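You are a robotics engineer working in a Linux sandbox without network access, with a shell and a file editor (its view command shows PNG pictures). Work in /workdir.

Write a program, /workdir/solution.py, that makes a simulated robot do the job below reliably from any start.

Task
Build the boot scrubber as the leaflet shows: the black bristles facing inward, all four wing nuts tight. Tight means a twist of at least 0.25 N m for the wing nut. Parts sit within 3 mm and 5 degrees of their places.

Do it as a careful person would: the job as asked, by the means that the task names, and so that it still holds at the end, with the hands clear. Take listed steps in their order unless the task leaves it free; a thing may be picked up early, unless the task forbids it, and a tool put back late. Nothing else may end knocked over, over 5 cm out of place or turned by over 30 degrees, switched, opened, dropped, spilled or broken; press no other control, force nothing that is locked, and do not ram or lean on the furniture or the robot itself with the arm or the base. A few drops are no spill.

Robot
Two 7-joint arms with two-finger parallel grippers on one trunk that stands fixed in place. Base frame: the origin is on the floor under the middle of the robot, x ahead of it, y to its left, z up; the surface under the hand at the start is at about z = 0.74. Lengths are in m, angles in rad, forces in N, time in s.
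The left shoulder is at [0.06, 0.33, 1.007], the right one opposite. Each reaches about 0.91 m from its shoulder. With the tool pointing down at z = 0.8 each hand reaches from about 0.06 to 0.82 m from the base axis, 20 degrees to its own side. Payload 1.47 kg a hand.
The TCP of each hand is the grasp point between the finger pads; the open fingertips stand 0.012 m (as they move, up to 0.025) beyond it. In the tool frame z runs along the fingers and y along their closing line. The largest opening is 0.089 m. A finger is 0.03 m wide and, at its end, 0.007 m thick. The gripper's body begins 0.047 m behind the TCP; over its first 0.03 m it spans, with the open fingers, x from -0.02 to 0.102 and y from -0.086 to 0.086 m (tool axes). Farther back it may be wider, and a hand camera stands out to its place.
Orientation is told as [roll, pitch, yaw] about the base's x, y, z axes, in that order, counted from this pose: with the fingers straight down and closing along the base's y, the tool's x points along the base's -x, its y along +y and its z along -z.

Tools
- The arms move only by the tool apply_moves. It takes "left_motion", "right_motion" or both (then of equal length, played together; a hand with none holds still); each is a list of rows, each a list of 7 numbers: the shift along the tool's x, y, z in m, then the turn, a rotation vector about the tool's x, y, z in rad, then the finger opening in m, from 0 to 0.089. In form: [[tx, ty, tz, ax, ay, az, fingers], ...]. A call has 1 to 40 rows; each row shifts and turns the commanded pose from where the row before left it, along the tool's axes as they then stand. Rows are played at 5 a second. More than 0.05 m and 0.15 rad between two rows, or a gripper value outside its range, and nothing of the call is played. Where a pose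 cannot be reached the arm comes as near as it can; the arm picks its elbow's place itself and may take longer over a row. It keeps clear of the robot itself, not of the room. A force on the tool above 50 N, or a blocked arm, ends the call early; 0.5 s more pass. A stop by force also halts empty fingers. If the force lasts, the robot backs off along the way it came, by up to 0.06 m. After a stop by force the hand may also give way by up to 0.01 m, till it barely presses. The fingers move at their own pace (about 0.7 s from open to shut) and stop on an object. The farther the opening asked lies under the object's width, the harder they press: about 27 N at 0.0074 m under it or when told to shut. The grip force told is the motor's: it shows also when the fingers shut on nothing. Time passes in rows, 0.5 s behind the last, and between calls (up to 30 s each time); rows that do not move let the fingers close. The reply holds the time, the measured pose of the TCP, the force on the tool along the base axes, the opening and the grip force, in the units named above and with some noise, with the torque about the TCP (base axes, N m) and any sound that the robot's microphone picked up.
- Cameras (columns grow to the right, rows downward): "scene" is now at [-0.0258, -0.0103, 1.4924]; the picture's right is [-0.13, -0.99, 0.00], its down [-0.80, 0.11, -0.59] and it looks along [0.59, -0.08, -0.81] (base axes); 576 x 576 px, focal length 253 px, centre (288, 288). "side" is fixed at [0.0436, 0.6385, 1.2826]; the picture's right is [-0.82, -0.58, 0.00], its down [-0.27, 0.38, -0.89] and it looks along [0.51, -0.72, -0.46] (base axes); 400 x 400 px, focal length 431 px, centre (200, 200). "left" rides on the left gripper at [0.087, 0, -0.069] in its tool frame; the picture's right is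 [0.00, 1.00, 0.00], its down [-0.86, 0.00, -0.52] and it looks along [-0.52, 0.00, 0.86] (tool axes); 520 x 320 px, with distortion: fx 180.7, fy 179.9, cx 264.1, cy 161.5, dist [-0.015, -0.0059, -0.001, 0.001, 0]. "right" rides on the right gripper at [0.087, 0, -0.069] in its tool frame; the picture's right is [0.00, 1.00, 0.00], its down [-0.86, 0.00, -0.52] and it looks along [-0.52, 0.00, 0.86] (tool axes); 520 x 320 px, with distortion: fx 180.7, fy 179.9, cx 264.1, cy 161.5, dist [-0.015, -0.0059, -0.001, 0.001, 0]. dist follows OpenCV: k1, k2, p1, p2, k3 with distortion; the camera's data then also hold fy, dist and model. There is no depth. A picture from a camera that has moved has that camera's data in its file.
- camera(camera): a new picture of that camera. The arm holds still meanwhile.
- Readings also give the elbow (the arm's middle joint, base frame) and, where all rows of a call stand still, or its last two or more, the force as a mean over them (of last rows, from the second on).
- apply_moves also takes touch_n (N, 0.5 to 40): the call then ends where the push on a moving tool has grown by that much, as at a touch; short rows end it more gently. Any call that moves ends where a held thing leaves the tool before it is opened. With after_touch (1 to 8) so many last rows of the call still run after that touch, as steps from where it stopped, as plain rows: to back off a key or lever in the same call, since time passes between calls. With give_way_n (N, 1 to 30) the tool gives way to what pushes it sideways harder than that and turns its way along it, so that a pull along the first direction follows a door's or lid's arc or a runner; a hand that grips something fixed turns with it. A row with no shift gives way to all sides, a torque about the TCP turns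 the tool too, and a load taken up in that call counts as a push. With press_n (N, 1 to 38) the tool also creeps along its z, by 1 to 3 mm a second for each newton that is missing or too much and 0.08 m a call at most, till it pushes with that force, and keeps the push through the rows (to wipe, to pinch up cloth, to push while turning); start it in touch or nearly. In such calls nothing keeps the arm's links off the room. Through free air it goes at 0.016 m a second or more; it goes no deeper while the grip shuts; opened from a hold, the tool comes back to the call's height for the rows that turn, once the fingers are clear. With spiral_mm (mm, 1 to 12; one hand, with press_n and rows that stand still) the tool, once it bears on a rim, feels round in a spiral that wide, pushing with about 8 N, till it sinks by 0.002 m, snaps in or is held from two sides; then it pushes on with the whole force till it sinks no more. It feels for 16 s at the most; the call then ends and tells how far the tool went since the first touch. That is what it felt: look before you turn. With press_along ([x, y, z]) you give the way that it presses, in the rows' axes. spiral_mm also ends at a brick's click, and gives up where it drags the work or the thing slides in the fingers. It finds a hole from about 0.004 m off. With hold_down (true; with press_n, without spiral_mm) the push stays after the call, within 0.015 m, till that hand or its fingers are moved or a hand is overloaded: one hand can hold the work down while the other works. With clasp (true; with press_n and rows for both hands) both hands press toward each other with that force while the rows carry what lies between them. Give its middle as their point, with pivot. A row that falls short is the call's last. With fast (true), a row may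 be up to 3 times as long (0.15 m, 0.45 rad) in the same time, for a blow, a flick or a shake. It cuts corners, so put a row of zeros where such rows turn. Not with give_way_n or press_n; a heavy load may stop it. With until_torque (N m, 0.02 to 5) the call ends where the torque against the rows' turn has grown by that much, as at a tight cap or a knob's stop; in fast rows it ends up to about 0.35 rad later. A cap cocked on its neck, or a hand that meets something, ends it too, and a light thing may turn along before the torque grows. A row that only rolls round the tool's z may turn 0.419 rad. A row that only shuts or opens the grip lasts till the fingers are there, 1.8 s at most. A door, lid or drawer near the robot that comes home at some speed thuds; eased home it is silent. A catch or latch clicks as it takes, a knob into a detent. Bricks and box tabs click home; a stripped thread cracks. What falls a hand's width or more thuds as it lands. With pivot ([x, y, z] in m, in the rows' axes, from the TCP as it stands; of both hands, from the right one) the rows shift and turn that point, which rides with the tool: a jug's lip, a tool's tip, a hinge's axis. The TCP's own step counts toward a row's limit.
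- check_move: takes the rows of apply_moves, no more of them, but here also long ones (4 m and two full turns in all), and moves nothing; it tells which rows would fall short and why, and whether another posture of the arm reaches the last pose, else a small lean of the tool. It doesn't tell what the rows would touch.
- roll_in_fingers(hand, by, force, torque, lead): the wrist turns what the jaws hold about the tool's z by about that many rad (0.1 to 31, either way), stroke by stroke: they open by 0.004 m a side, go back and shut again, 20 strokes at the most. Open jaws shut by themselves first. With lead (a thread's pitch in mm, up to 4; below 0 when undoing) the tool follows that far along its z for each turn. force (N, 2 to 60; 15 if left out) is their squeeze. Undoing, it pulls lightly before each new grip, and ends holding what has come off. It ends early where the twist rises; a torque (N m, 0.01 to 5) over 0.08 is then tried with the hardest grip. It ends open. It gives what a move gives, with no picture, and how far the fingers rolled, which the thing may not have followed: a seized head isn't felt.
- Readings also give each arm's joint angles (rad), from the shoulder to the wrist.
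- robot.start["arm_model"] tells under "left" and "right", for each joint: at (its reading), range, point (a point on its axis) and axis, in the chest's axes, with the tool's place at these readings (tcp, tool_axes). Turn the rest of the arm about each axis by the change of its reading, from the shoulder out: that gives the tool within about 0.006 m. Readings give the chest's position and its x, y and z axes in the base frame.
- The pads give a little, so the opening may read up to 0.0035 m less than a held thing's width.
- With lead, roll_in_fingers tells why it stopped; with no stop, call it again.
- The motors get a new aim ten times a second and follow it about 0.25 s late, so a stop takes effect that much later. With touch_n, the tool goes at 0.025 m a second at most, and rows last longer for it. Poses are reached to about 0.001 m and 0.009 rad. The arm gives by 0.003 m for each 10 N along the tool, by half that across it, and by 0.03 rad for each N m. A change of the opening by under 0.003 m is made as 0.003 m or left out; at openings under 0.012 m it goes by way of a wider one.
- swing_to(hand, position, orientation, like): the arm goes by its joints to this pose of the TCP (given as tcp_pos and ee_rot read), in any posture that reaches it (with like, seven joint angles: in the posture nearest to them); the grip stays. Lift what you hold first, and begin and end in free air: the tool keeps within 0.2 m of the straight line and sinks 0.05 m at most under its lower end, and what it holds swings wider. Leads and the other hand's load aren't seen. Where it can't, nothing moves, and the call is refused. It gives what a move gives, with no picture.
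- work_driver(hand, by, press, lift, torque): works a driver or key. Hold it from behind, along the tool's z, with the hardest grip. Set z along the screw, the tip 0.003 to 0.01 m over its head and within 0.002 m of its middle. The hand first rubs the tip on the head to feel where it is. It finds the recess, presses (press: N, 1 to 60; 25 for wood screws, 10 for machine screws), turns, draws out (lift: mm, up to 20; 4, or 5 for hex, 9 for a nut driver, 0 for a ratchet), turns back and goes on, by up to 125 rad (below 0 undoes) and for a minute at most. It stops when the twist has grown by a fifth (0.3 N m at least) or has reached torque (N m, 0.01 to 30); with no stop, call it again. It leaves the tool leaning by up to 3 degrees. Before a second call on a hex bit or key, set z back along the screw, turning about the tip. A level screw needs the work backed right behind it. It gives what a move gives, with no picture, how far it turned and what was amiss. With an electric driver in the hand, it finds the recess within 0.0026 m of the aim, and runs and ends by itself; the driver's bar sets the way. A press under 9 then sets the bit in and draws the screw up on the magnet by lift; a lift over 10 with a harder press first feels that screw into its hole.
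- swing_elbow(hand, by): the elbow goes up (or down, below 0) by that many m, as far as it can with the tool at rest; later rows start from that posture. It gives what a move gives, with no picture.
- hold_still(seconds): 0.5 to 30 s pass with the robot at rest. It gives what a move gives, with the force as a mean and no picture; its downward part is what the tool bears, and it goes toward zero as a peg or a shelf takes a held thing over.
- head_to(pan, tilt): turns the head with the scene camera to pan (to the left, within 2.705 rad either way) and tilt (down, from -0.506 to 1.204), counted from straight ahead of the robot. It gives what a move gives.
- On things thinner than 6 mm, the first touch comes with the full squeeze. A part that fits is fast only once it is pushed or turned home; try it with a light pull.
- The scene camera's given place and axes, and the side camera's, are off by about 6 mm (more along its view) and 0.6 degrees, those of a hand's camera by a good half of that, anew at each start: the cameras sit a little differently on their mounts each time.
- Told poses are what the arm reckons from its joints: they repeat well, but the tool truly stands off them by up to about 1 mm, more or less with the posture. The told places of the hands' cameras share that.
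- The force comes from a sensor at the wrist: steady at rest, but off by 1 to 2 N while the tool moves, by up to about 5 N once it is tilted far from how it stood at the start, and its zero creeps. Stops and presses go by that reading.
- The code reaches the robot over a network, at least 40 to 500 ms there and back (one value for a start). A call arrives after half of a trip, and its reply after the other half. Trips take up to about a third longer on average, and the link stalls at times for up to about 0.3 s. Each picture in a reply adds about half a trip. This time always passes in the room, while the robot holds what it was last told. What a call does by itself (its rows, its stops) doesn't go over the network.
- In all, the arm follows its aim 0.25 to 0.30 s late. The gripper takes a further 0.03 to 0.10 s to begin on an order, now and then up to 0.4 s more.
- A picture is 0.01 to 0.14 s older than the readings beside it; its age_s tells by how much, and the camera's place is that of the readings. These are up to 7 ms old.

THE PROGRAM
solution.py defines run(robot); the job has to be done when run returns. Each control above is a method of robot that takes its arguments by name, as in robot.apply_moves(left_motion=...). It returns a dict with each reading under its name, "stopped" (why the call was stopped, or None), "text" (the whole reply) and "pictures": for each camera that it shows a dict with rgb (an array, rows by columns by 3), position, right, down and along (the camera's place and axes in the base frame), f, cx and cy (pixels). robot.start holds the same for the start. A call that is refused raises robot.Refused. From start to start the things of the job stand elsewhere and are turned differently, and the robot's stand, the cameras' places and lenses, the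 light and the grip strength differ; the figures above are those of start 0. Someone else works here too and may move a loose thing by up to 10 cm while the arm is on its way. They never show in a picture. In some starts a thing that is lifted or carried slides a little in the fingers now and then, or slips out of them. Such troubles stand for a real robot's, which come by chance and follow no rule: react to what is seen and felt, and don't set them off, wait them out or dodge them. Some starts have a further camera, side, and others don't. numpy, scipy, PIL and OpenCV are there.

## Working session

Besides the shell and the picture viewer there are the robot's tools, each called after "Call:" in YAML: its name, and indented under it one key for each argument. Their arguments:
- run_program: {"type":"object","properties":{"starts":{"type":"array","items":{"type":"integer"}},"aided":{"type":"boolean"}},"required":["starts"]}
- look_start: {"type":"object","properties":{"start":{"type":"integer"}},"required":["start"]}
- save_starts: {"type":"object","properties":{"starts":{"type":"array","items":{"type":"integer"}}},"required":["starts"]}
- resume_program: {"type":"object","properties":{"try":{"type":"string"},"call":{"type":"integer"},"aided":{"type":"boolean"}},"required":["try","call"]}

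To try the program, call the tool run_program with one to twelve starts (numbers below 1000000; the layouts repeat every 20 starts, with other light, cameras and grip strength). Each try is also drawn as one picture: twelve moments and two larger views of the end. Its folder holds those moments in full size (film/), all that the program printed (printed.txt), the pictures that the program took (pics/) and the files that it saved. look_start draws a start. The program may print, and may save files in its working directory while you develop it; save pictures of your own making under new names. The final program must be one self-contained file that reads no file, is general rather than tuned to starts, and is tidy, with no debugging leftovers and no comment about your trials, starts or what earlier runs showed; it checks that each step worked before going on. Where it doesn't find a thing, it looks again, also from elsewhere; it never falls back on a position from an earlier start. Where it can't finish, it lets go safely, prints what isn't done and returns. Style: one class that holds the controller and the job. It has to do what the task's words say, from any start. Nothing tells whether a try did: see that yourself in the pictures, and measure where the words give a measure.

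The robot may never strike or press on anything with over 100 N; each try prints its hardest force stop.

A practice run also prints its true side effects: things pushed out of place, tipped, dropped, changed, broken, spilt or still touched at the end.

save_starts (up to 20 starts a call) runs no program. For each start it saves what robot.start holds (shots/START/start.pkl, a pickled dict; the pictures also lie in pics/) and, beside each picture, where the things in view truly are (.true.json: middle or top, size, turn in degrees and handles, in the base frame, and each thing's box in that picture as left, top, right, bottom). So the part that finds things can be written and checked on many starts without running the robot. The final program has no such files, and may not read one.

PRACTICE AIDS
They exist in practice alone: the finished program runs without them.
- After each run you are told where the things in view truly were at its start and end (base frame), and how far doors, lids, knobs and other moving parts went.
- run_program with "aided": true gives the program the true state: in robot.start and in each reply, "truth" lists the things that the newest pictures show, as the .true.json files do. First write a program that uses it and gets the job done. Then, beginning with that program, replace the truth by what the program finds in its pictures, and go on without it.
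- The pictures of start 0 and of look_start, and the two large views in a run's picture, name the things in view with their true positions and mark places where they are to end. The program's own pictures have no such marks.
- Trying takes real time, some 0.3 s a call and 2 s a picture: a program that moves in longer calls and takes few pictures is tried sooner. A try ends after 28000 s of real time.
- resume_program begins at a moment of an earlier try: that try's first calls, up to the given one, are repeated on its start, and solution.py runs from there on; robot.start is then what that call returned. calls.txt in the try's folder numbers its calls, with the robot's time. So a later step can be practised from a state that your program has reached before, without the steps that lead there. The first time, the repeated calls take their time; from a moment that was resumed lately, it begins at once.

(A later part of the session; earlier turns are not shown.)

```bash
cd /workdir/dev; cat src/40_plan.py
```

```text
# ---------------------------------------------------------------- planning

BOTH_WAYS = (0, np.pi)
FLIP = pose(axes=HAND_DOWN)
MEETING = (0.46, 0, 0.96)           # where one hand passes a part to the other
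TOPS = {"frame": 0.012, "peg board": 0.008, "rest": 0.004}      # where other things can stand on these
THREAD = 0.008                      # how far a nut runs down its stud, from the first turn to the side brush
SPANNER, CLEAR = 0.022, 0.052       # openings at which the fingers push a nut's wings round, and pass them by
TIGHT = 0.45                        # the twist that a nut is pulled to, in N m
# Per kind, in the order of the leaflet. seats: the poses in the frame's axes by which each place can be taken.
# entry: how far above its seat a part first meets the frame; home: from where on it is guided and may be let go.
# anchor: the point to hold it by; offsets: other places along it. tips: how far the fingertips stay above its foot.
# spare, slack: the extra opening to take it and to let it go. axes: those of its own that the fingers can close
# along, the one for mounting first. landings: tilts in degrees from which it falls upright, or a step nearer to that.
PARTS = {
    "sole brush": Record(
        seats=[[flat(0, y, 0.012, yaw) for yaw in BOTH_WAYS] for y in (-0.031, 0.031)], entry=0.020, home=0.011,
        anchor=(0, 0, 0.014), offsets=(0, 0.02, -0.02, 0.04, -0.04), tips=(0.021, 0.003), spare=0.024, slack=0.008,
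        axes=(1, 2), landings=(0, 25, 45, 90, 125)),
    "mud bar": Record(
        seats=[[flat(-0.110, 0, 0.012, yaw + np.pi / 2) for yaw in BOTH_WAYS]], entry=0.050, home=0.024,
        anchor=(0, 0, 0.0225), offsets=(0, 0.018, -0.018, 0.036, -0.036), tips=(0.017, 0.026), spare=0.026,
        slack=0.008, axes=(1, 2), landings=(0,)),
    "side brush": Record(
        seats=[[flat(0, -0.105, 0.052)], [flat(0, 0.105, 0.052, np.pi)]], entry=0.056, home=0.028,
        anchor=(0, 0.01, 0.02), offsets=(0, 0.02, -0.02, 0.068, -0.068), tips=(0.006, 0.016, 0.028), spare=0.026,
        slack=0.014, axes=(1, 2), landings=(0, 15, 30)),
    "wing nut": Record(
        seats=[[flat(x, y, 0.092 + THREAD, yaw) for yaw in np.arange(12) * np.pi / 6]
               for x in (-0.065, 0.065) for y in (-0.105, 0.105)], entry=0.008, home=0.004,
        anchor=(0, 0, 0.015), offsets=(0,), tips=(0.004, 0.007, 0.010), spare=0.014, slack=0.013,
        axes=(0, 1), landings=(0, 15, 30, 90)),
}


def middle_of(thing):
    return carry(thing.place, SHAPES[thing.kind].middle)


def right_way_up(kind, place):
    """The mud bar and the side brush are the same upside down."""
    if kind in ("mud bar", "side brush") and place[2, 2] < 0:
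        return place @ pose((0, 0, SHAPES[kind].size[2]), np.diag([-1.0, 1.0, -1.0]))
    return place


def laid_flat(kind, place):
    """The pose nearest to this one in which the thing lies on the bench with one of its axes plumb."""
    model, axis = SHAPES[kind], np.abs(place[2, :3]).argmax()
    axes = spin(swing(place[:3, axis] * np.sign(place[2, axis]), UP)) @ place[:3, :3]
    level = pose(carry(place, model.middle) - axes @ model.middle, axes)
    return shifted(level, UP * (TABLE - carry(level, model.corners)[:, 2].min()))


def arm_terms(hand, tool):
    """The wrist's place as seen from the shoulder, the tool's lean and yaw, and the twist of the last joint."""
    wrist = carry(tool, -0.247 * UP) - (0.06, 0.33 * SIDE[hand], 1.007)
    heading, lean = np.arctan2(wrist[1], wrist[0]), swing(-UP, tool[:3, 2])
    ahead = spin(-lean) @ -tool[:3, 0]
    twist = (SIDE[hand] * (np.arctan2(ahead[1], ahead[0]) - heading) + 0.15) % (2 * np.pi) - 0.15
    return Record(radius=np.hypot(*wrist[:2]), limit=np.sqrt(max(0.642 ** 2 - wrist[2] ** 2, 0)) + 0.076,
                  outward=unit(wrist * (1, 1, 0)), lean=lean, twist=twist, yaw=heading + SIDE[hand] * twist)


def upright_tool(hand, point, twist):
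    """The tool pointing down at a point, with that twist of the last joint."""
    yaw = np.arctan2(point[1] - 0.33 * SIDE[hand], point[0] - 0.06) + SIDE[hand] * twist
    return pose(point, spin(UP * yaw) @ HAND_DOWN)


def strain(hand, tool):
    """How awkward a pose is for the arm; infinite where it is out of reach or would straighten the wrist."""
    arm = arm_terms(hand, tool)
    if not (0.24 < arm.radius < arm.limit and 0.1 < arm.twist < 5.9 and arm.outward[0] > 0.2
            and tool[:3, 2] @ arm.outward < 0.3 + 2 * max(arm.radius - 0.5, 0)):
        return np.inf
    return (40 * max(arm.radius - arm.limit + 0.025, 0) + 3 * max(abs(arm.twist - 3) - 2.5, 0)
            + 2 * np.linalg.norm(arm.lean) + 3 * max(-SIDE[hand] * tool[1, 3], 0))


def within_reach(hand, tool):
    arm = arm_terms(hand, tool)
    return shifted(tool, arm.outward * (np.clip(arm.radius, 0.25, arm.limit + 0.003) - arm.radius))


def route(hand, start, goal, step=0.045, turn=0.14):
    """Poses from start to goal that set off and arrive gently and keep the last joint within its range."""
    one, two = arm_terms(hand, start), arm_terms(hand, goal)
    angle = abs(two.yaw - one.yaw) + np.linalg.norm(two.lean - one.lean)
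    count = int(np.pi / 2 * max(gap(start, goal)[0] / step, angle / turn)) + 1
    return [pose(start[:3, 3] * (1 - s) + goal[:3, 3] * s,
                 spin(one.lean * (1 - s) + two.lean * s) @ spin(UP * (one.yaw * (1 - s) + two.yaw * s)) @ HAND_DOWN)
            for s in (1 - np.cos(np.pi * np.arange(1, count + 1) / count)) / 2]


def rows_through(start, poses, width, longest=(0.048, 0.145)):
    """Rows that lead the tool through the poses; a step that is too long for one row is split."""
    rows = []
    for a, b in zip([start, *poses], poses):
        count = int(np.divide(gap(a, b), longest).max()) + 1
        step = inverse(a) @ b
        turn = Rotation.from_matrix(step[:3, :3]).as_rotvec() / count
        rows += [[*(step[:3, 3] / count @ spin(turn * k)).tolist(), *turn.tolist(), float(np.clip(width, 0, 0.089))]
                 for k in range(count)]
    return rows


def cloud_of(things):
    return np.vstack([carry(thing.place, SHAPES[thing.kind].cloud) for thing in things]).astype(np.float32)


def room_for(solids, place, cloud, floor=True):
    """How far the solids, put at that place, keep from the cloud's points and the bench; 0.03 at most."""
    local = carry(inverse(place).astype(np.float32), cloud)
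    room = 0.03
    for solid in solids:
        low, high = solid.corners.min(0) - room, solid.corners.max(0) + room
        near = local[(local[:, 2] > low[2]) & (local[:, 2] < high[2])]
        near = near[np.all((near > low) & (near < high), 1)]
        room = min(room, -depth_in(solid, near).max(initial=-1))
        if floor:
            room = min(room, carry(place, solid.corners)[:, 2].min() - TABLE)
    return room


def crowding(tool, width, cloud):
    """The cost of having the hand at a pose: none with room to spare, infinite where it would run into something."""
    solids = hand_solids(round(width * 1000))
    fingers, body = room_for(solids[:4], tool, cloud, False), room_for(solids[4:], tool, cloud)
    if fingers < -0.002 or body < 0.001:
        return np.inf
    return 400 * max(0.005 - fingers, 0) + 150 * max(0.015 - body, 0)


def roomiest(options, width, cloud):
    """The cheapest option once the crowding at its last pose is counted in, or None."""
    best = Record(cost=np.inf)
    for option in sorted(options, key=lambda option: option.cost)[:80]:
        if option.cost >= best.cost:
            break
        option.cost += crowding(option.poses[-1], width, cloud) / 2
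        best = min(best, option, key=lambda option: option.cost)
    return best if best.cost < np.inf else None


def approaches(thing):
    """Ways to bring the hand to a thing: its pose at the point of the pinch, the thing's axis it closes along, a cost."""
    part, place = PARTS[thing.kind], thing.place
    leans, slides = (0, 0.2, -0.2, 0.4, -0.4), (0,)
    if tilt(place) > 0.5 and 0 in part.axes:
        leans, slides = (*leans, 0.6, -0.6), (0, 0.007, -0.007)
    for axis, flip, lean, offset, slide in itertools.product(part.axes, (1, -1), leans, part.offsets, slides):
        own = place[:3, axis] * flip
        for closing in [own] * int(abs(own[2]) < 0.72) + [unit(own * (1, 1, 0))] * int(0.08 < abs(own[2]) < 0.45):
            approach = spin(closing * lean) @ unit(closing * closing[2] - UP)
            base = pose(carry(place, np.add(part.anchor, (offset, 0, 0))),
                        np.c_[np.cross(closing, approach), closing, approach])
            yield base @ pose((slide, 0, 0)), axis, 45 * abs(offset) + 60 * abs(slide) + abs(lean) + 0.3 * (closing is not own)


def grasps(thing):
    """The ways to take a thing: the tool's pose, the thing's pose in the shut hand, its width there, and a cost."""
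    part, place = PARTS[thing.kind], thing.place
    cloud = carry(place, np.vstack([SHAPES[thing.kind].cloud, SHAPES[thing.kind].seams.points]))
    for base, axis, cost in approaches(thing):
        local = carry(inverse(base), cloud)
        window = local[abs(local[:, 0]) < 0.015]
        corner = 0.013 * abs(base[2, 0]) + (np.ptp(window[:, 1]) / 2 + 0.01) * abs(base[2, 1])
        room = base[2, 3] - carry(base, window)[:, 2].min() - corner
        for rank, tips in enumerate(part.tips):
            tips = np.clip(room - 0.008, 0.001, tips) if tilt(place) > 0.3 and not rank else tips
            depth = (room - tips) / -base[2, 2]
            pinched = window[window[:, 2] < depth - 0.002, 1]
            width = np.ptp(pinched) if len(pinched) > 3 else 0
            if not 0.003 < width < 0.075 or axis == 0 and depth < 0.003:
                continue
            shut = nudged(base, np.array([0, (pinched.min() + pinched.max()) / 2, depth - fingertip(width), 0, 0, 0]))
            tip = pose((0, 0, fingertip(width)))
            for askew, spare in itertools.product((0, 0.18, -0.18), (part.spare, part.spare / 2)):
                yield Record(tool=shut @ tip @ pose(axes=spin((askew, 0, 0))) @ pose((0, 0, -0.006 * bool(askew)))
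                             @ inverse(tip), hold=inverse(shut) @ place, width=width, axis=axis, low=tips < 0.002,
                             opening=min(width + spare, 0.089),
                             cost=cost + 0.7 * rank + 8 * abs(askew) + 0.6 * (spare < part.spare))
```

```bash
cd /workdir/dev; sed -n 1,390p src/50_job.py
```

```text
# ---------------------------------------------------------------- the controller and the job

class Scrubber:
    def __init__(self, robot):
        self.robot = robot
        self.readings = dict(robot.start)
        self.rng = np.random.default_rng(0)
        self.corrections = {name: np.zeros(6) for name in ("scene", "left", "right")}
        self.bench = self.frame = None
        self.things = []                # everything believed to be on the bench; seat is set once a part is mounted
        self.frame_sure = False
        self.parked = set()
        self.misses = []                # tool poses at which a grasp came to nothing

    # ------------------------------------------------------------ moving

    def call(self, control, **arguments):
        reply = getattr(self.robot, control)(**arguments)
        self.readings.update(reply)
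        return reply

    def tool(self, hand):
        axes = Rotation.from_euler("xyz", self.readings[hand + "_ee_rot"]).as_matrix() @ HAND_DOWN
        return pose(self.readings[hand + "_tcp_pos"], axes)

    def width(self, hand):
        return self.readings[hand + "_width"]

    def play(self, hand, rows, **options):
        """Plays the rows; gives the reason if they were cut short."""
        self.parked.discard(hand)
        for first in range(0, len(rows), 40):
            stopped = self.call("apply_moves", **{hand + "_motion": rows[first:first + 40]}, **options)["stopped"]
            if stopped:
                return stopped
        return None

    def follow(self, hand, poses, opening, **options):
        return self.play(hand, rows_through(self.tool(hand), [*poses, poses[-1]], opening), **options)

    def glide(self, hand, goal, opening, step=0.02, **options):
        return self.follow(hand, route(hand, self.tool(hand), goal, step, 0.1), opening, **options)

    def settle(self, hand, goal, opening):
        """Works off what is left between the tool and the goal."""
        for _ in range(2):
            distance, angle = gap(self.tool(hand), goal)
            if distance < 0.001 and angle < 0.011 or self.glide(hand, goal, opening):
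                return

    def fingers(self, hand, opening):
        self.play(hand, [[0, 0, 0, 0, 0, 0, float(np.clip(opening, 0, 0.089))]])

    def can_follow(self, hand, goals):
        """Whether the arm can pass through these poses."""
        self.take_turn(hand)
        poses = [self.tool(hand)]
        for goal in goals:
            *way, last = route(hand, poses[-1], goal, 0.35, 1.2)
            poses += [*(within_reach(hand, point) for point in way), last]
        rows = rows_through(poses[0], poses[1:], self.width(hand), np.inf)
        try:
            return "short" not in self.robot.check_move(**{hand + "_motion": rows})["text"]
        except self.robot.Refused:
            return False

    def cloud(self, without=None):
        return cloud_of([thing for thing in self.things if thing is not without])

    def travel(self, hand, goal, opening, held=None):
        """Goes up, across and down to the goal, high enough to clear everything with the hand and what it holds."""
        start, cloud = self.tool(hand), self.cloud(held) if self.things else np.zeros((0, 3))
        solids = hand_solids(round(1000 * (self.width(hand) if held else max(opening, self.width(hand)))))

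        def room(tool):
            loads = [shifted(tool @ held.hold, -UP * sag) for sag in (0, 0.02)] if held else []
            return min(room_for(solids, tool, cloud[::2]), 1, *(room_for(SHAPES[held.kind].hull, q, cloud) for q in loads))

        for height in np.arange(min(start[2, 3], goal[2, 3]), 1.16, 0.012):
            over = [within_reach(hand, shifted(end, UP * max(height - end[2, 3], 0))) for end in (start, goal)]
            if all(room(within_reach(hand, tool)) > 0.016 for tool in [over[0], *route(hand, *over, 0.04, 0.4)]):
                break
        poses = [start]
        for corner in (*over, goal):
            if max(gap(poses[-1], corner)) > 0.0005:
                *way, last = route(hand, poses[-1], corner, 0.035 if held else 0.045, 0.13)
                poses += [*(within_reach(hand, tool) for tool in way), last]
        return self.follow(hand, poses[1:] or [goal], opening)

    def park(self, hand):
        if hand not in self.parked:
            self.travel(hand, upright_tool(hand, (0.24, 0.48 * SIDE[hand], 1.05), 0.9), 0.06)
            self.parked.add(hand)

    def take_turn(self, hand):
        self.park(OTHER[hand])

    # ------------------------------------------------------------ seeing

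    def look(self, camera):
        view = make_view(camera, self.robot.camera(camera=camera)["pictures"][camera], self.corrections[camera])
        if camera in SIDE:
            mask_hand(view, self.tool(camera), self.width(camera))
        return view

    def look_at_bench(self, tilt_down=0.95):
        for hand in sorted(SIDE, key=lambda hand: -SIDE[hand] * self.tool(hand)[1, 3]):
            self.park(hand)
        self.call("head_to", pan=0.0, tilt=tilt_down)
        return self.look("scene")

    def look_from(self, hand, point, twist=None):
        """A picture with the hand as near above the point as reach and room allow."""
        now, cloud = arm_terms(hand, self.tool(hand)).twist, self.cloud()
        twists = sorted(np.arange(0.4, 5.7, 0.4), key=lambda t: abs(t - (now if twist is None else twist)))
        for rise, twist in itertools.product(np.arange(0, 0.25, 0.03), twists[:5]):
            tool = within_reach(hand, upright_tool(hand, point + UP * rise, twist))
            if room_for(hand_solids(70), tool, cloud) > 0.02:
                break
        self.take_turn(hand)
        self.travel(hand, tool, 0.07)
        return self.look(hand)

    def look_round(self, hand, point, height, count=2):
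        """Pictures of a point from several sides."""
        now = arm_terms(hand, self.tool(hand)).twist
        far = within_reach(hand, upright_tool(hand, point + UP * height, now))
        first = 0.6 if np.linalg.norm(far[:2, 3] - point[:2]) > 0.03 else np.clip(now, 0.6, 5.4)
        views = []
        for k in range(count):
            twist = first + (1.4 if first < 3 else -1.4) * k
            aside = upright_tool(hand, point, twist)[:3, 1] * 0.03 * (-1) ** k
            views.append(self.look_from(hand, point + aside + UP * height, twist))
        return views

    def floors_near(self, point, others, loose):
        """Heights at which something near that point could rest."""
        tops = [thing.place[2, 3] + TOPS[thing.kind] for thing in others if thing.kind in TOPS
                and np.linalg.norm(cloud_of([thing])[:, :2] - point[:2], axis=1).min() < 0.05]
        if loose and others:
            cloud = cloud_of(others)
            near = cloud[(np.linalg.norm(cloud[:, :2] - point[:2], axis=1) < 0.09) & (cloud[:, 2] < TABLE + 0.11), 2]
            tops += [*self.rng.choice(near, 6)] if len(near) else []
        return np.array([TABLE] * max(len(tops), 1) + tops)

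    def add_thing(self, kind, place):
        self.things.append(Record(kind=kind, place=right_way_up(kind, place), seat=None, hand=None, hold=None))
        return self.things[-1]

    def loose(self, kind):
        return [thing for thing in self.things if thing.kind == kind and thing.seat is None]

    def forget(self, things):
        self.things = [thing for thing in self.things if not any(thing is other for other in things)]

    def spot(self, views, kinds, loose=False):
        """Notes where things of these kinds seem to be, the most convincing first."""
        kinds = list(kinds)
        while kinds:
            finds = {kind: locate(views, kind, np.array([0.55, 0, TABLE + 0.02]), 0.9, self.bench, self.things,
                                  self.rng, [TABLE + 0.004 * (kind == "mud bar")], loose) for kind in dict.fromkeys(kinds)}
            finds = {kind: find for kind, find in finds.items() if find and find.quality > 0.5}
            if not finds:
                return
            kind = max(finds, key=lambda kind: finds[kind].quality)
            self.add_thing(kind, finds[kind].place)
            kinds.remove(kind)

    def measure_frame(self, hand, known):
        """Measures the frame from several sides, and with it how the hand's camera sits on its mount."""
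        middle = middle_of(self.frame) * (1, 1, 0)
        stops = [(0.5, -0.09, 0.06, 0.93), (1.8, -0.02, -0.09, 0.98), (3.1, 0.0, 0.0, 0.91), (4.4, -0.08, -0.03, 0.91),
                 (5.6, -0.03, 0.09, 0.99)]
        views = [self.look_from(hand, middle + (x, y * SIDE[hand], z), twist) for twist, x, y, z in stops]
        guesses, spread = [self.frame.place], [0.002, 0.002, 0.0004, 0.001, 0.001, 0.005]
        if not known:
            others = [thing for thing in self.things if thing is not self.frame and thing.seat is None]
            find = locate(views, "frame", middle + UP * TABLE, 0.25, self.bench, others, self.rng, [TABLE])
            if not find:
                return False
            guesses, spread = [find.place, find.place @ flat(-0.0252, 0, 0, np.pi)], [0.01, 0.01, *spread[2:5], 0.05]
        fits = [fit_edges(views, SHAPES["frame"], guess, spread, (12, 8, 5, 3, 2, 1.5), self.loose_brushes(),
                          (self.corrections[hand], [0.004, 0.004, 0.006, 0.008, 0.008, 0.008])) for guess in guesses]
        place, support, correction = max(fits, key=lambda fit: fit[1])
        if support < 0.6:
            return False
        self.move_frame(place)
        self.corrections[hand], self.frame_sure = correction, True
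        return True

    def loose_brushes(self):
        return [thing for thing in self.things if "brush" in thing.kind]

    def move_frame(self, place):
        for thing in self.things:
            if thing.seat is not None:
                thing.place = place @ inverse(self.frame.place) @ thing.place
        self.frame.place = place

    def survey(self):
        """Finds the bench and all that is on it, and sets the three cameras right by the frame."""
        for tilt_down in (0.95, 0.85, 1.05):
            view = self.look_at_bench(tilt_down)
            self.bench, self.things = find_bench(view), []
            if not self.bench:
                continue
            self.spot([view], ["leaflet"])
            self.spot([view], ["frame"])
            self.frame = next(iter(self.loose("frame")), None)
            if self.frame and self.measure_frame("left", False) and self.measure_frame("right", True):
                break
        else:
            raise RuntimeError("the frame was not found")
        view = self.look_at_bench(tilt_down)
        self.corrections["scene"] = fit_edges([view], SHAPES["frame"], self.frame.place, np.zeros(6), (12, 8, 5, 3, 1.5),
                                              mount=(np.zeros(6), [0.006, 0.006, 0.012, 0.012, 0.012, 0.012]))[2]
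        self.bench, self.things = find_bench(view) or self.bench, [self.frame]
        for kinds in (["leaflet"], ["sole brush", "side brush"] * 2, ["peg board"], ["rest"]):
            self.spot([view], kinds)
        for rest in self.loose("rest"):
            self.add_thing("mud bar", shifted(rest.place, UP * 0.004))
        self.spot([view], ["wing nut"] * 4)

    def recognise(self, views, thing, radius, guesses):
        """The pose in which the close views show the thing, within that radius of its believed place, if they do."""
        kind, model, near = thing.kind, SHAPES[thing.kind], middle_of(thing)
        others = [other for other in self.things if other is not thing]
        screens = [other for other in others if other.kind not in ("leaflet", "wing nut")]
        step = model.size[0] / 40 + 0.002

        def fitted(guess):
            plumb = np.abs(guess[2, :3]) > 0.9998
            loose = not plumb.any()
            spread = np.r_[np.where(plumb, 0.002, step + 0.001 * loose), np.where(plumb, 0.1, 0.15 * loose)]
            place, support, _ = fit_edges(views, model, guess, spread, (7, 4, 2.5, 1.5), screens, in_sight=0.45)
            away = np.linalg.norm(carry(place, model.middle) - near)
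            return Record(kind=kind, place=place, support=support, merit=support - 0.07 * loose - 1.5 * away)

        fits, tried = [fit for fit in map(fitted, guesses) if fit.support > 0.6], []
        for _ in range(3):
            finds = [locate(views, kind, near, radius, self.bench, others + tried, self.rng,
                            self.floors_near(near, others, loose), loose) for loose in (False, True)]
            fresh = [fitted(find.place) for find in finds if find and find.quality > 0.4]
            best = max(fits + fresh, key=lambda fit: fit.merit, default=None)
            if best and best.support > 0.5:
                rivals = [best.place @ pose((x, 0, 0)) for x in (-1.5 * step, 1.5 * step)]
                rivals += [level for level in [laid_flat(kind, best.place)] if gap(level, best.place)[0] < 0.008]
                best = max([best, *map(fitted, rivals)], key=lambda fit: fit.merit + 0.02 * (fit is best))
                return right_way_up(kind, best.place)
            if not fresh:
                break
            tried.append(max(fresh, key=lambda fit: fit.merit))
        return None

    def nearer_hand(self, point):
        return min(SIDE, key=lambda hand: np.hypot(point[0] - 0.06, point[1] - 0.33 * SIDE[hand]))

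    def inspect(self, thing, hand=None):
        """Looks closely where the thing should be, and round it. Tells whether it is there, and notes how it lies."""
        hand = hand or self.nearer_hand(middle_of(thing))
        if self.look_for(thing, hand, 0.05):
            return True
        return self.look_for(thing, hand, 0.16) and self.look_for(thing, self.nearer_hand(middle_of(thing)), 0.04)

    def look_for(self, thing, hand, radius):
        point, length = middle_of(thing), SHAPES[thing.kind].size[0]
        views = self.look_round(hand, point, 0.02 + 0.6 * radius + 0.35 * length)
        guesses = [thing.place]
        for other in self.loose("peg board") + self.loose("rest"):
            if np.linalg.norm(middle_of(other) - point) < 0.17:
                self.track(other, views, 0.02)
        if np.linalg.norm(point - middle_of(self.frame)) < 0.17:
            self.frame_sure = self.track_frame(views)
            seats = [self.frame.place @ local for seat in self.free_seats(thing.kind) for local in PARTS[thing.kind].seats[seat]]
            guesses += [seat for seat in seats if gap(seat, thing.place)[0] < 0.04 and gap(seat, thing.place)[1] < 1.6]
        place = self.recognise(views, thing, radius + length / 3, guesses)
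        if place is not None:
            thing.place = place
            self.forget([other for other in self.loose(thing.kind) if other is not thing
                         and np.linalg.norm(middle_of(other) - middle_of(thing)) < 0.02])
        return place is not None

    def overviews(self):
        """Ever more thorough looks over the whole bench."""
        yield [self.look_at_bench()]
        for hand in SIDE:
            for x, y in itertools.product((0.35, 0.58), (0.05, 0.28, 0.5)):
                yield self.look_round(hand, np.array([x, y * SIDE[hand], TABLE]), 0.24)

    def find(self, kind, latest):
        """A loose part of that kind, seen from close by: the one that was handled last, if it is still about."""
        if latest:
            if self.inspect(latest, latest.hand):
                return latest
            self.forget([latest])
            self.spot([self.look_at_bench()], [kind], loose=True)
        overviews = self.overviews()
        while True:
            while self.loose(kind):
                plans = [(self.plan_mounting(thing, False), thing) for thing in self.loose(kind)]
                plan, thing = min(plans, key=lambda pair: pair[0].cost if pair[0] else np.inf)
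                if self.inspect(thing, plan and plan.hand):
                    return thing
                self.forget([thing])
            views = next(overviews, None)
            if not views:
                raise RuntimeError(f"no loose {kind} was found")
            self.spot(views, [kind] * (len(self.free_seats(kind)) + 1), loose=True)

    def track(self, thing, views, limit=0.008):
        """Follows small shifts of a lying thing in new pictures. Tells whether it is still there."""
        level = np.abs(thing.place[2, :3])
        spread = np.r_[0.003 * (1 - level) + 0.0003, 0.05 * level + 0.003]
        screens = [other for other in self.things if other is not thing and other.kind not in ("leaflet", "wing nut")]
        place, support, _ = fit_edges(views, SHAPES[thing.kind], thing.place, spread, (900 * limit, 7, 3, 1.5), screens)
        if support < 0.5 or gap(place, thing.place)[0] > limit:
            return False
        thing.place = place
        return True

    def measure_hold(self, hand, thing, view):
        """Measures how the thing sits in the fingers, where it may have slid or swung. Tells whether it is seen there."""
        if abs(self.width(hand) - thing.width) > 0.004:
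            return False
        tool, model = self.tool(hand), SHAPES[thing.kind]
        held, closing = tool @ thing.hold, np.abs(thing.hold[1, :3])
        if thing.kind == "mud bar" and closing[1] > 0.9:        # seen edge-on, it shows only where it is across the fingers
            thing.place = fit_edges([view], model, held, [0, 0.0005, 0, 0, 0, 0.003])[0]
            thing.hold = inverse(tool) @ thing.place
            return True
        pinch = tool @ pose((0, 0, fingertip(thing.width) - 0.008))

        def merit(fit):
            return fit[1] - 3 * gap(fit[0], held)[0]

        steady = np.r_[0.0002 + 0.003 * np.abs(held[2, :3]), np.full(3, 0.002)]
        fits = [fit_edges([view], model, shifted(held, -UP * sag), steady, (8, 4, 2.5, 1.5))[:2]
                for sag in (0, 0.006, 0.012, 0.019, -0.005)]
        if max(fits, key=merit)[1] < 0.75:
            free = np.r_[0.003 - 0.0027 * closing, 0.004 + 0.04 * closing]
            for shift, sag, swung in itertools.product((0, 0.008, -0.008, 0.02, -0.02), (0, 0.009, 0.02),
                                                       (0, 0.1, -0.1, 0.25, -0.25)):
                guess = pinch @ pose((shift, 0, sag), spin((0, swung, 0))) @ inverse(pinch) @ held
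                place, support, _ = fit_edges([view], model, guess, free, (10, 5, 2.5, 1.5))
                fits.append((place, support - 0.15))
        place, support = max(fits, key=merit)
        if support < 0.45:
            return False
        thing.place, thing.hold = place, inverse(tool) @ place
        return True

    def track_frame(self, views):
        """Follows small shifts of the frame in new pictures. Tells whether it is still there."""
        screens, best = [thing for thing in self.things if thing.kind in PARTS], (None, 0)
        for x, y, yaw in sorted(itertools.product((0, 0.008, -0.008), (0, 0.008, -0.008), (0, 0.05, -0.05)), key=np.count_nonzero):
            fit = fit_edges(views, SHAPES["frame"], self.frame.place @ flat(x, y, 0, yaw), [0.002, 0.002, 0, 0, 0, 0.006],
                            (6, 3, 1.5), screens)
            best = max(best, fit, key=lambda fit: fit[1])
            if best[1] > 0.68:
                break
        if best[1] > 0.5:
            self.move_frame(best[0])
        return best[1] > 0.5

    # ------------------------------------------------------------ choosing grasps

    def free_seats(self, kind):
        taken = [thing.seat for thing in self.things if thing.kind == kind]
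        return [seat for seat in range(len(PARTS[kind].seats)) if seat not in taken]

    def cheapest(self, thing, follow_up, check=True):
        """The cheapest grasp together with what follow_up makes of it: a record with a cost and poses, or None."""
        cloud, sequels, best = self.cloud(thing), {}, Record(cost=np.inf)
        cloud = cloud[np.linalg.norm(cloud - middle_of(thing), axis=1) < 0.35]
        options = [(grasp.cost + strain(hand, grasp.tool), hand, grasp) for grasp in grasps(thing) for hand in SIDE]
        for cost, hand, grasp in sorted(options, key=lambda option: option[0]):
            key = hand, grasp.hold.tobytes()
            if cost >= best.cost or sequels.get(key, True) is None:
                continue
            cost += crowding(grasp.tool, grasp.opening, cloud)
            cost += sum(1.5 for miss in self.misses if np.all(np.less(gap(miss, grasp.tool), (0.0025, 0.1))))
            if cost < best.cost and key not in sequels:
                sequels[key] = follow_up(hand, grasp)
            if cost < best.cost and sequels[key] and cost + sequels[key].cost < best.cost and (
                    not check or self.can_follow(hand, [grasp.tool, *sequels[key].poses])):
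                best = Record(**{**vars(sequels[key]), "cost": cost + sequels[key].cost}, hand=hand, grasp=grasp)
        return best if best.cost < np.inf else None

    def seatings(self, thing):
        """A function that tells how a hand with a given grasp on the thing best puts it on a free seat."""
```

```bash
cd /workdir/dev; sed -n 390,770p src/50_job.py
```

```text
        """A function that tells how a hand with a given grasp on the thing best puts it on a free seat."""
        part, cloud = PARTS[thing.kind], self.cloud(thing)
        seats = {hand: [seat for seat in self.free_seats(thing.kind) if self.serves(hand, thing.kind, seat, cloud)]
                 for hand in SIDE}

        def seating(hand, grasp):
            if grasp.axis != part.axes[0] or tilt(FLIP @ grasp.hold) > 0.55:
                return None
            options = []
            for seat, local in ((seat, local) for seat in seats[hand] for local in part.seats[seat]):
                tool = self.frame.place @ local @ inverse(grasp.hold)
                over = shifted(tool, UP * (part.entry + 0.004))
                cost = max(strain(hand, tool), strain(hand, over)) + 2 * gap(tool, grasp.tool)[0]
                cost += 0.1 * abs(arm_terms(hand, tool).twist - arm_terms(hand, grasp.tool).twist)
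                options.append(Record(cost=cost, seat=seat, local=local, poses=[over, tool], onward=None))
            return roomiest(options, grasp.width + part.slack, cloud)

        return seating

    def free_spots(self, thing):
        """Well spread points of the bench with room all round, each with a cost, the nearest first."""
        cloud = self.cloud(thing)
        spots = np.array(list(itertools.product(np.arange(0.25, 0.72, 0.025), np.arange(-0.6, 0.6, 0.025), [TABLE])))
        room = KDTree(cloud[cloud[:, 2] < TABLE + 0.1, :2]).query(spots[:, :2])[0]
        room = np.minimum(room, inside_bench(self.bench, spots)) - SHAPES[thing.kind].size[0] / 2
        costs = 3 * np.linalg.norm(spots - middle_of(thing), axis=1) + 60 * np.maximum(0.045 - room, 0)
        chosen = []
        for k in np.argsort(costs):
            if room[k] > 0.012 and all(np.linalg.norm(spots[k] - spot) > 0.06 for _, spot in chosen):
                chosen.append((costs[k], spots[k]))
        return chosen

    def landings(self, thing):
        """Likewise for setting it down: upright or nearer to that, else in the open; if it is upright, for a hand
        that can mount it."""
        part, cloud, model = PARTS[thing.kind], self.cloud(thing), SHAPES[thing.kind]
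        spots, now = self.free_spots(thing), np.degrees(tilt(thing.place))
        attitudes = [(angle / 25 + 4 * (angle > 60), spin((sign * np.radians(angle), 0, 0)))
                     for angle in part.landings if angle < now - 25 or not angle for sign in (1, -1)[:1 + bool(angle)]]
        if now > 8:
            attitudes.append((12, thing.place[:3, :3]))
        if now < 8 or thing.hold is not None:
            hands = {hand for hand in SIDE for seat in self.free_seats(thing.kind)
                     if self.serves(hand, thing.kind, seat, cloud)}
            spots = [(cost, spot) for cost, spot in spots if np.linalg.norm(spot - middle_of(thing)) > 0.05 and any(
                strain(hand, upright_tool(hand, spot + UP * 0.1, 3)) < 0.5 for hand in hands)]

        def landing(hand, grasp):
            opening, options = grasp.width + part.slack, []
            fingers = carry(inverse(grasp.hold), hand_points(opening))
            for cost, attitude in attitudes:
                foot = (model.corners @ attitude[2]).min()
                drop = max(foot - (fingers @ attitude[2]).min() + 0.001, 0)
                tool = pose(UP * (drop - foot) - attitude @ model.middle * (1, 1, 0), attitude) @ inverse(grasp.hold)
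                if drop < 0.008 and tool[2, 2] < -0.42:
                    options += [Record(cost=cost + 200 * drop + far + strain(hand, goal), seat=None, onward=None,
                                       poses=[shifted(goal, UP * 0.02), goal])
                                for far, spot in spots[:24] for yaw in np.arange(12) * np.pi / 6
                                for goal in [flat(*spot, yaw) @ tool]]
            return roomiest(options, opening, cloud)

        return landing

    def passings(self, thing):
        """Likewise for passing a long part that lies on its side to the other hand, which takes it the right way."""
        part, seating = PARTS[thing.kind], self.seatings(thing)
        takings = [grasp for grasp in grasps(Record(kind=thing.kind, place=np.eye(4)))
                   if grasp.axis == part.axes[0] and grasp.tool[2, 2] < -0.999 and grasp.opening > grasp.width + 0.02]

        def passing(hand, grasp):
            options = []
            for yaw, taking in itertools.product(BOTH_WAYS, takings):
                tool = pose(MEETING, spin((-SIDE[hand] * np.pi / 4, 0, 0)) @ spin(UP * yaw) @ HAND_DOWN)
                taker = tool @ grasp.hold @ inverse(taking.hold)
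                cost = taking.cost + strain(hand, tool) + strain(OTHER[hand], taker)
                if cost == np.inf or taker[2, 2] > -0.55:
                    continue
                room = room_for(hand_solids(round(1000 * taking.opening)), taker, carry(tool, hand_points(grasp.opening)))
                if room > 0.018:
                    cost += 150 * (0.03 - room) + 4 * (not seating(OTHER[hand], taking))
                    options.append(Record(cost=cost, seat=None, poses=[tool], onward=taking))
            return min(options, key=lambda option: option.cost, default=None)

        return passing

    def plan_mounting(self, thing, check=True):
        return self.cheapest(thing, self.seatings(thing), check)

    def plan_detour(self, thing):
        """What to do with a part that cannot be put on a seat the way it lies."""
        on_its_side = thing.kind != "wing nut" and abs(thing.place[2, 2]) < 0.5
        return on_its_side and self.cheapest(thing, self.passings(thing)) or self.cheapest(thing, self.landings(thing))

    def serves(self, hand, kind, seat, cloud):
        """Whether the hand can work at that seat."""
        if kind == "wing nut":
            return self.stroke_range(hand, seat, cloud) is not None
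        over = (self.frame.place @ PARTS[kind].seats[seat][0])[:3, 3] + UP * 0.08
        return arm_terms(hand, upright_tool(hand, over, 3)).radius < 0.73

    def spanner_point(self, seat):
        """Where the TCP is while the fingers turn the nut on that stud."""
        return (self.frame.place @ PARTS["wing nut"].seats[seat][0])[:3, 3] + UP * (0.006 - THREAD + fingertip(SPANNER))

    def stroke_range(self, hand, seat, cloud):
        """The twists at which a tightening half turn on that stud begins and ends, if the hand can make one."""
        point = self.spanner_point(seat)
        if strain(hand, upright_tool(hand, point + UP * 0.02, 3)) == np.inf:
            return None
        tall = cloud[cloud[:, 2] > point[2] + 0.01]
        twists = 0.3 + np.arange(14) * np.pi / 8
        costs = [crowding(upright_tool(hand, point, twist), CLEAR, tall) for twist in twists]
        cost, low = min((max(costs[k:k + 9]) + 0.1 * abs(k - 3), twists[k]) for k in range(6))
        return (low, low + np.pi)[::-SIDE[hand]] if cost < np.inf else None

    # ------------------------------------------------------------ handling

    def pick(self, thing, plan):
        """Takes the thing as planned and lifts it. Tells whether it is held, and how is known."""
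        hand, grasp = plan.hand, plan.grasp
        relative = inverse(thing.place) @ grasp.tool
        top = carry(inverse(grasp.tool) @ thing.place, SHAPES[thing.kind].corners)[:, 2].min()
        back = pose((0, 0, top - fingertip(grasp.opening) - 0.018))
        self.take_turn(hand)
        self.travel(hand, within_reach(hand, grasp.tool @ back), grasp.opening)
        if not self.track(thing, [self.look(hand)]):
            return False
        goal = thing.place @ relative
        near = goal @ pose((0, 0, back[2, 3] + 0.012))
        self.glide(hand, near, grasp.opening, touch_n=6)
        self.settle(hand, near, grasp.opening)
        growth = fingertip(grasp.width) - fingertip(grasp.opening)      # the fingers get longer as they shut
        if grasp.low:
            touched = self.glide(hand, goal @ pose((0, 0, growth + 0.004)), grasp.opening, 0.005, touch_n=4)
        else:
            touched = self.glide(hand, goal, grasp.opening, 0.01, touch_n=6)
        short = (inverse(self.tool(hand)) @ goal)[2, 3]
        if touched and short > 0.004:
            self.glide(hand, within_reach(hand, goal @ back), grasp.opening)
            return False
        if grasp.low:
            goal = goal @ pose((0, 0, -0.0006 - max(short + growth, 0)))
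        self.settle(hand, goal, grasp.opening)
        self.fingers(hand, 0)
        thing.hold, thing.width, thing.taken_at = grasp.hold, grasp.width, goal
        if abs(self.width(hand) - grasp.width) < 0.004:
            thing.width = self.width(hand)
            self.glide(hand, within_reach(hand, shifted(self.tool(hand), UP * 0.02)), 0, 0.008)
            if self.measure_hold(hand, thing, self.look(hand)):
                return True
            if self.width(hand) > 0.002:
                self.glide(hand, goal, 0, 0.008, touch_n=5)
        self.let_go(hand, thing, grasp.opening)
        return False

    def let_go(self, hand, thing, opening):
        """Opens the fingers and draws them back along their length, clear of the thing."""
        self.fingers(hand, opening)
        tool = self.tool(hand)
        top = carry(inverse(tool) @ thing.place, SHAPES[thing.kind].corners)[:, 2].min()
        self.glide(hand, tool @ pose((0, 0, np.clip(top - fingertip(opening) - 0.008, -0.06, -0.01))), opening, 0.012)
        thing.hold = None

    def still_held(self, hand, thing):
        """Notes where the held thing is now. If it has slipped out, notes where it fell and tells so."""
        thing.place = self.tool(hand) @ thing.hold
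        if self.width(hand) < min(thing.width - 0.003, 0.02):
            thing.place = shifted(thing.place, UP * (TABLE - thing.place[2, 3]))
            thing.hold = None
        return thing.hold is not None

    def carry_to(self, hand, thing, goal):
        self.travel(hand, within_reach(hand, goal), 0, thing)
        return self.still_held(hand, thing)

    def set_down(self, hand, thing, goal):
        """Brings the held thing to where the tool is at that pose, lowers it until it stands and lets go."""
        if self.carry_to(hand, thing, shifted(goal, UP * 0.035)):
            self.glide(hand, shifted(goal, UP * 0.012), 0, 0.005, touch_n=4)
            self.sink(hand, self.tool(hand)[2, 3] - goal[2, 3] + 0.002, 4)
            if self.still_held(hand, thing):
                self.let_go(hand, thing, self.width(hand) + PARTS[thing.kind].slack)

    def pass_on(self, thing, plan):
        """Holds the part out to the other hand. Gives that hand's plan for it, if it has got it."""
        giver, taker, taking = plan.hand, OTHER[plan.hand], plan.onward
        if not self.carry_to(giver, thing, plan.poses[-1]) or not self.measure_hold(giver, thing, self.look(giver)):
            return None
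        goal = thing.place @ inverse(taking.hold)
        self.travel(taker, goal @ pose((0, 0, -0.08)), taking.opening)
        self.glide(taker, goal, taking.opening, 0.008, touch_n=5)
        if gap(self.tool(taker), goal)[0] < 0.004:
            self.fingers(taker, 0)
        taken = abs(self.width(taker) - taking.width) < 0.004
        free, opening = (giver, plan.grasp.opening) if taken else (taker, taking.opening)
        self.fingers(free, opening)
        self.glide(free, self.tool(free) @ pose((0, 0, -0.08)), opening)
        self.park(free)
        if not taken:
            return None
        thing.hand, thing.hold, thing.width = taker, taking.hold, self.width(taker)
        landing = self.landings(thing)(taker, taking)
        if not landing:
            raise RuntimeError(f"there is no room to put the {thing.kind} down")
        thing.taken_at = landing.poses[-1]
        return Record(**vars(self.seatings(thing)(taker, taking) or landing), hand=taker, grasp=taking)

    def sink(self, hand, depth, force):
        """Lowers what the hand holds straight down, slowly, until it meets that force."""
        start, depths = self.tool(hand), np.arange(0.001, max(depth, 0) + 0.0015, 0.001)
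        self.follow(hand, [shifted(start, -UP * z) for z in depths], 0, touch_n=force)

    def wiggle(self, hand):
        """Leans lightly on what the held part has met and stirs it, so that it slips off a rim."""
        start, steps = self.tool(hand), np.arange(1, 27)
        radii = np.minimum(0.0004 + 0.00006 * steps, 0.0006 * (26 - steps))
        poses = [pose(start[:3, 3] + radius * spin(UP * 0.8 * k)[0] - UP * min(0.0003 * k, 0.001 + 0.00004 * k),
                      spin(UP * 8 * radius * np.sin(1.3 * k)) @ start[:3, :3]) for k, radius in zip(steps, radii)]
        self.follow(hand, poses, 0, touch_n=15)

    def lower(self, hand, goal):
        """Lowers the held part toward the goal, wiggling where it catches. Gives the height that is left."""
        last = np.inf
        while True:
            self.sink(hand, self.tool(hand)[2, 3] - goal[2, 3] + 0.001, 4)
            height = self.tool(hand)[2, 3] - goal[2, 3]
            if height < 0.002 or height > last - 0.004 or self.width(hand) < 0.002:
                return height
            self.wiggle(hand)
            last = height

    def insert(self, thing, plan):
        """Puts the held part on its seat, looking at part and frame before each try. Tells whether it went on."""
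        hand, part = plan.hand, PARTS[thing.kind]
        height = part.entry + 0.003
        if not self.carry_to(hand, thing, self.frame.place @ shifted(plan.local, UP * (height + 0.03)) @ inverse(thing.hold)):
            return False
        for attempt in range(7):
            view = self.look(hand)
            if not self.still_held(hand, thing) or not self.measure_hold(hand, thing, view):
                return False
            self.frame_sure = self.track_frame([view])
            if not self.frame_sure:
                return False
            aside = pose(0.0007 * np.sqrt(max(attempt - 2, 0)) * spin(UP * 2.4 * attempt)[0])
            goal = self.frame.place @ plan.local @ aside @ inverse(thing.hold)
            if not attempt:
                self.glide(hand, shifted(goal, UP * (height + 0.003)), 0, 0.008, touch_n=5)
                continue
            self.glide(hand, shifted(goal, UP * height), 0)
            height = self.lower(hand, goal)
            if height < part.home:
                return self.still_held(hand, thing)
            height = min(height + 0.006, part.entry + 0.003)
            self.glide(hand, shifted(self.tool(hand), UP * 0.007), 0)
        return False

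    def seat_of(self, thing):
        """The free seat that the thing sits on, if any."""
        for seat in self.free_seats(thing.kind):
            for local in PARTS[thing.kind].seats[seat]:
                off = inverse(self.frame.place @ local) @ thing.place
                if thing.kind == "wing nut":
                    fits = -THREAD - 0.003 < off[2, 3] < 0.003 and tilt(off) < 0.2
                else:
                    fits = -0.006 < off[2, 3] < 0.003 - 0.065 * abs(off[2, 0]) and gap(off, np.eye(4))[1] < 0.09
                if fits and np.hypot(*off[:2, 3]) < 0.0035:
                    return seat
        return None

    def twist_felt(self, hand):
        return self.call("hold_still", seconds=0.5)[hand + "_wrist_torque"][2]

    def turn(self, hand, angle, step, opening, **options):
        count = int(abs(angle) / step) + 1
        return self.play(hand, [[0, 0, 0, 0, 0, angle / count, opening]] * count, **options)

    def tighten(self, hand, thing):
        """Runs the nut down its stud in half turns, the fingers as a spanner on its wings. Gives the twist reached."""
        begin, end = self.stroke_range(hand, thing.seat, self.cloud(thing))
        point = self.spanner_point(thing.seat)
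        level = upright_tool(hand, point, end)
        left = (np.arctan2(*thing.place[1::-1, 0]) - np.arctan2(*level[1::-1, 0])) % np.pi
        start = upright_tool(hand, point, end + SIDE[hand] * left)
        self.take_turn(hand)
        self.travel(hand, shifted(start, UP * 0.03), CLEAR)
        self.glide(hand, start, CLEAR, 0.008, touch_n=5)
        twist = 0.0
        for stroke in range(20):
            self.settle(hand, start, CLEAR)
            zero = self.readings[hand + "_wrist_torque"][2]
            self.fingers(hand, SPANNER)
            if twist > 0.15 or self.turn(hand, left, 0.39 if stroke < 10 else 0.15, SPANNER, until_torque=0.12):
                while (twist := self.twist_felt(hand) - zero) < TIGHT and (
                        SIDE[hand] * (arm_terms(hand, self.tool(hand)).twist - end) > -0.2):
                    self.turn(hand, 0.04, 0.05, SPANNER)
            self.fingers(hand, CLEAR)
            if twist >= TIGHT:
                break
            left = np.pi + SIDE[hand] * (arm_terms(hand, self.tool(hand)).twist - end)
            start = upright_tool(hand, point, end + SIDE[hand] * left)
            self.turn(hand, -np.pi, 0.4, CLEAR)
        thing.place = self.tool(hand) @ flat(0, 0, 0.006 + fingertip(SPANNER), -0.55) @ FLIP
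        self.glide(hand, within_reach(hand, shifted(self.tool(hand), UP * 0.03)), CLEAR)
        return twist

    # ------------------------------------------------------------ the job

    def mount(self, kind):
        """Puts one more part of that kind in its place."""
        thing = None
        for _ in range(20):
            thing = self.find(kind, thing)
            if not self.frame_sure and not self.measure_frame(self.nearer_hand(middle_of(self.frame)), False):
                raise RuntimeError("the frame is not where it was")
            thing.seat = self.seat_of(thing)
            if thing.seat is not None and (kind != "wing nut" or self.fasten(thing)):
                return
            plan = self.plan_mounting(thing) or self.plan_detour(thing)
            if not plan:
                raise RuntimeError(f"there is no way to take the {kind}")
            thing.hand = plan.hand
            if not self.pick(thing, plan):
                self.misses.append(plan.grasp.tool)
                continue
            plan = self.pass_on(thing, plan) if plan.onward else plan
            if plan and plan.seat is None:
                self.set_down(plan.hand, thing, plan.poses[-1])
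            elif plan and self.insert(thing, plan):
                self.let_go(plan.hand, thing, thing.width + PARTS[kind].slack)
            self.put_back(thing)
        raise RuntimeError(f"a {kind} would not go into its place")

    def put_back(self, thing):
        if thing.hold is not None:
            self.set_down(thing.hand, thing, thing.taken_at)

    def fasten(self, thing):
        """Tightens a nut and looks whether it has come down on the brush. Tells whether it is tight."""
        seat, cloud = thing.seat, self.cloud(thing)
        hands = [hand for hand in (thing.hand, *SIDE) if hand and self.serves(hand, thing.kind, seat, cloud)]
        if not hands:
            raise RuntimeError("a wing nut is out of reach")
        for _ in range(3):
            tight = self.tighten(hands[0], thing) >= TIGHT
            thing.seat, run_down = None, thing.place
            seen = self.inspect(thing, hands[0]) and self.seat_of(thing) == seat
            high = seen and thing.place[2, 3] > run_down[2, 3] + 0.7 * THREAD
            if not tight and (high or not seen):
                return False
            thing.seat, thing.place = seat, thing.place if seen else run_down
            if tight and not high:
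                return True
        print("A wing nut does not both come down on its brush and get tight.")
        return True

    def work(self):
        try:
            self.survey()
            for kind in PARTS:
                while self.free_seats(kind):
                    self.mount(kind)
            print("The boot scrubber is built.")
        except (RuntimeError, self.robot.Refused) as trouble:
            left = ", ".join(f"{len(self.free_seats(kind))} {kind}" for kind in PARTS if self.free_seats(kind))
            print(f"Not finished, because {trouble}. Still to be mounted: {left}.")
            for thing in self.things:
                self.put_back(thing)
        for hand in SIDE:
            self.park(hand)


def run(robot):
    Scrubber(robot).work()
```

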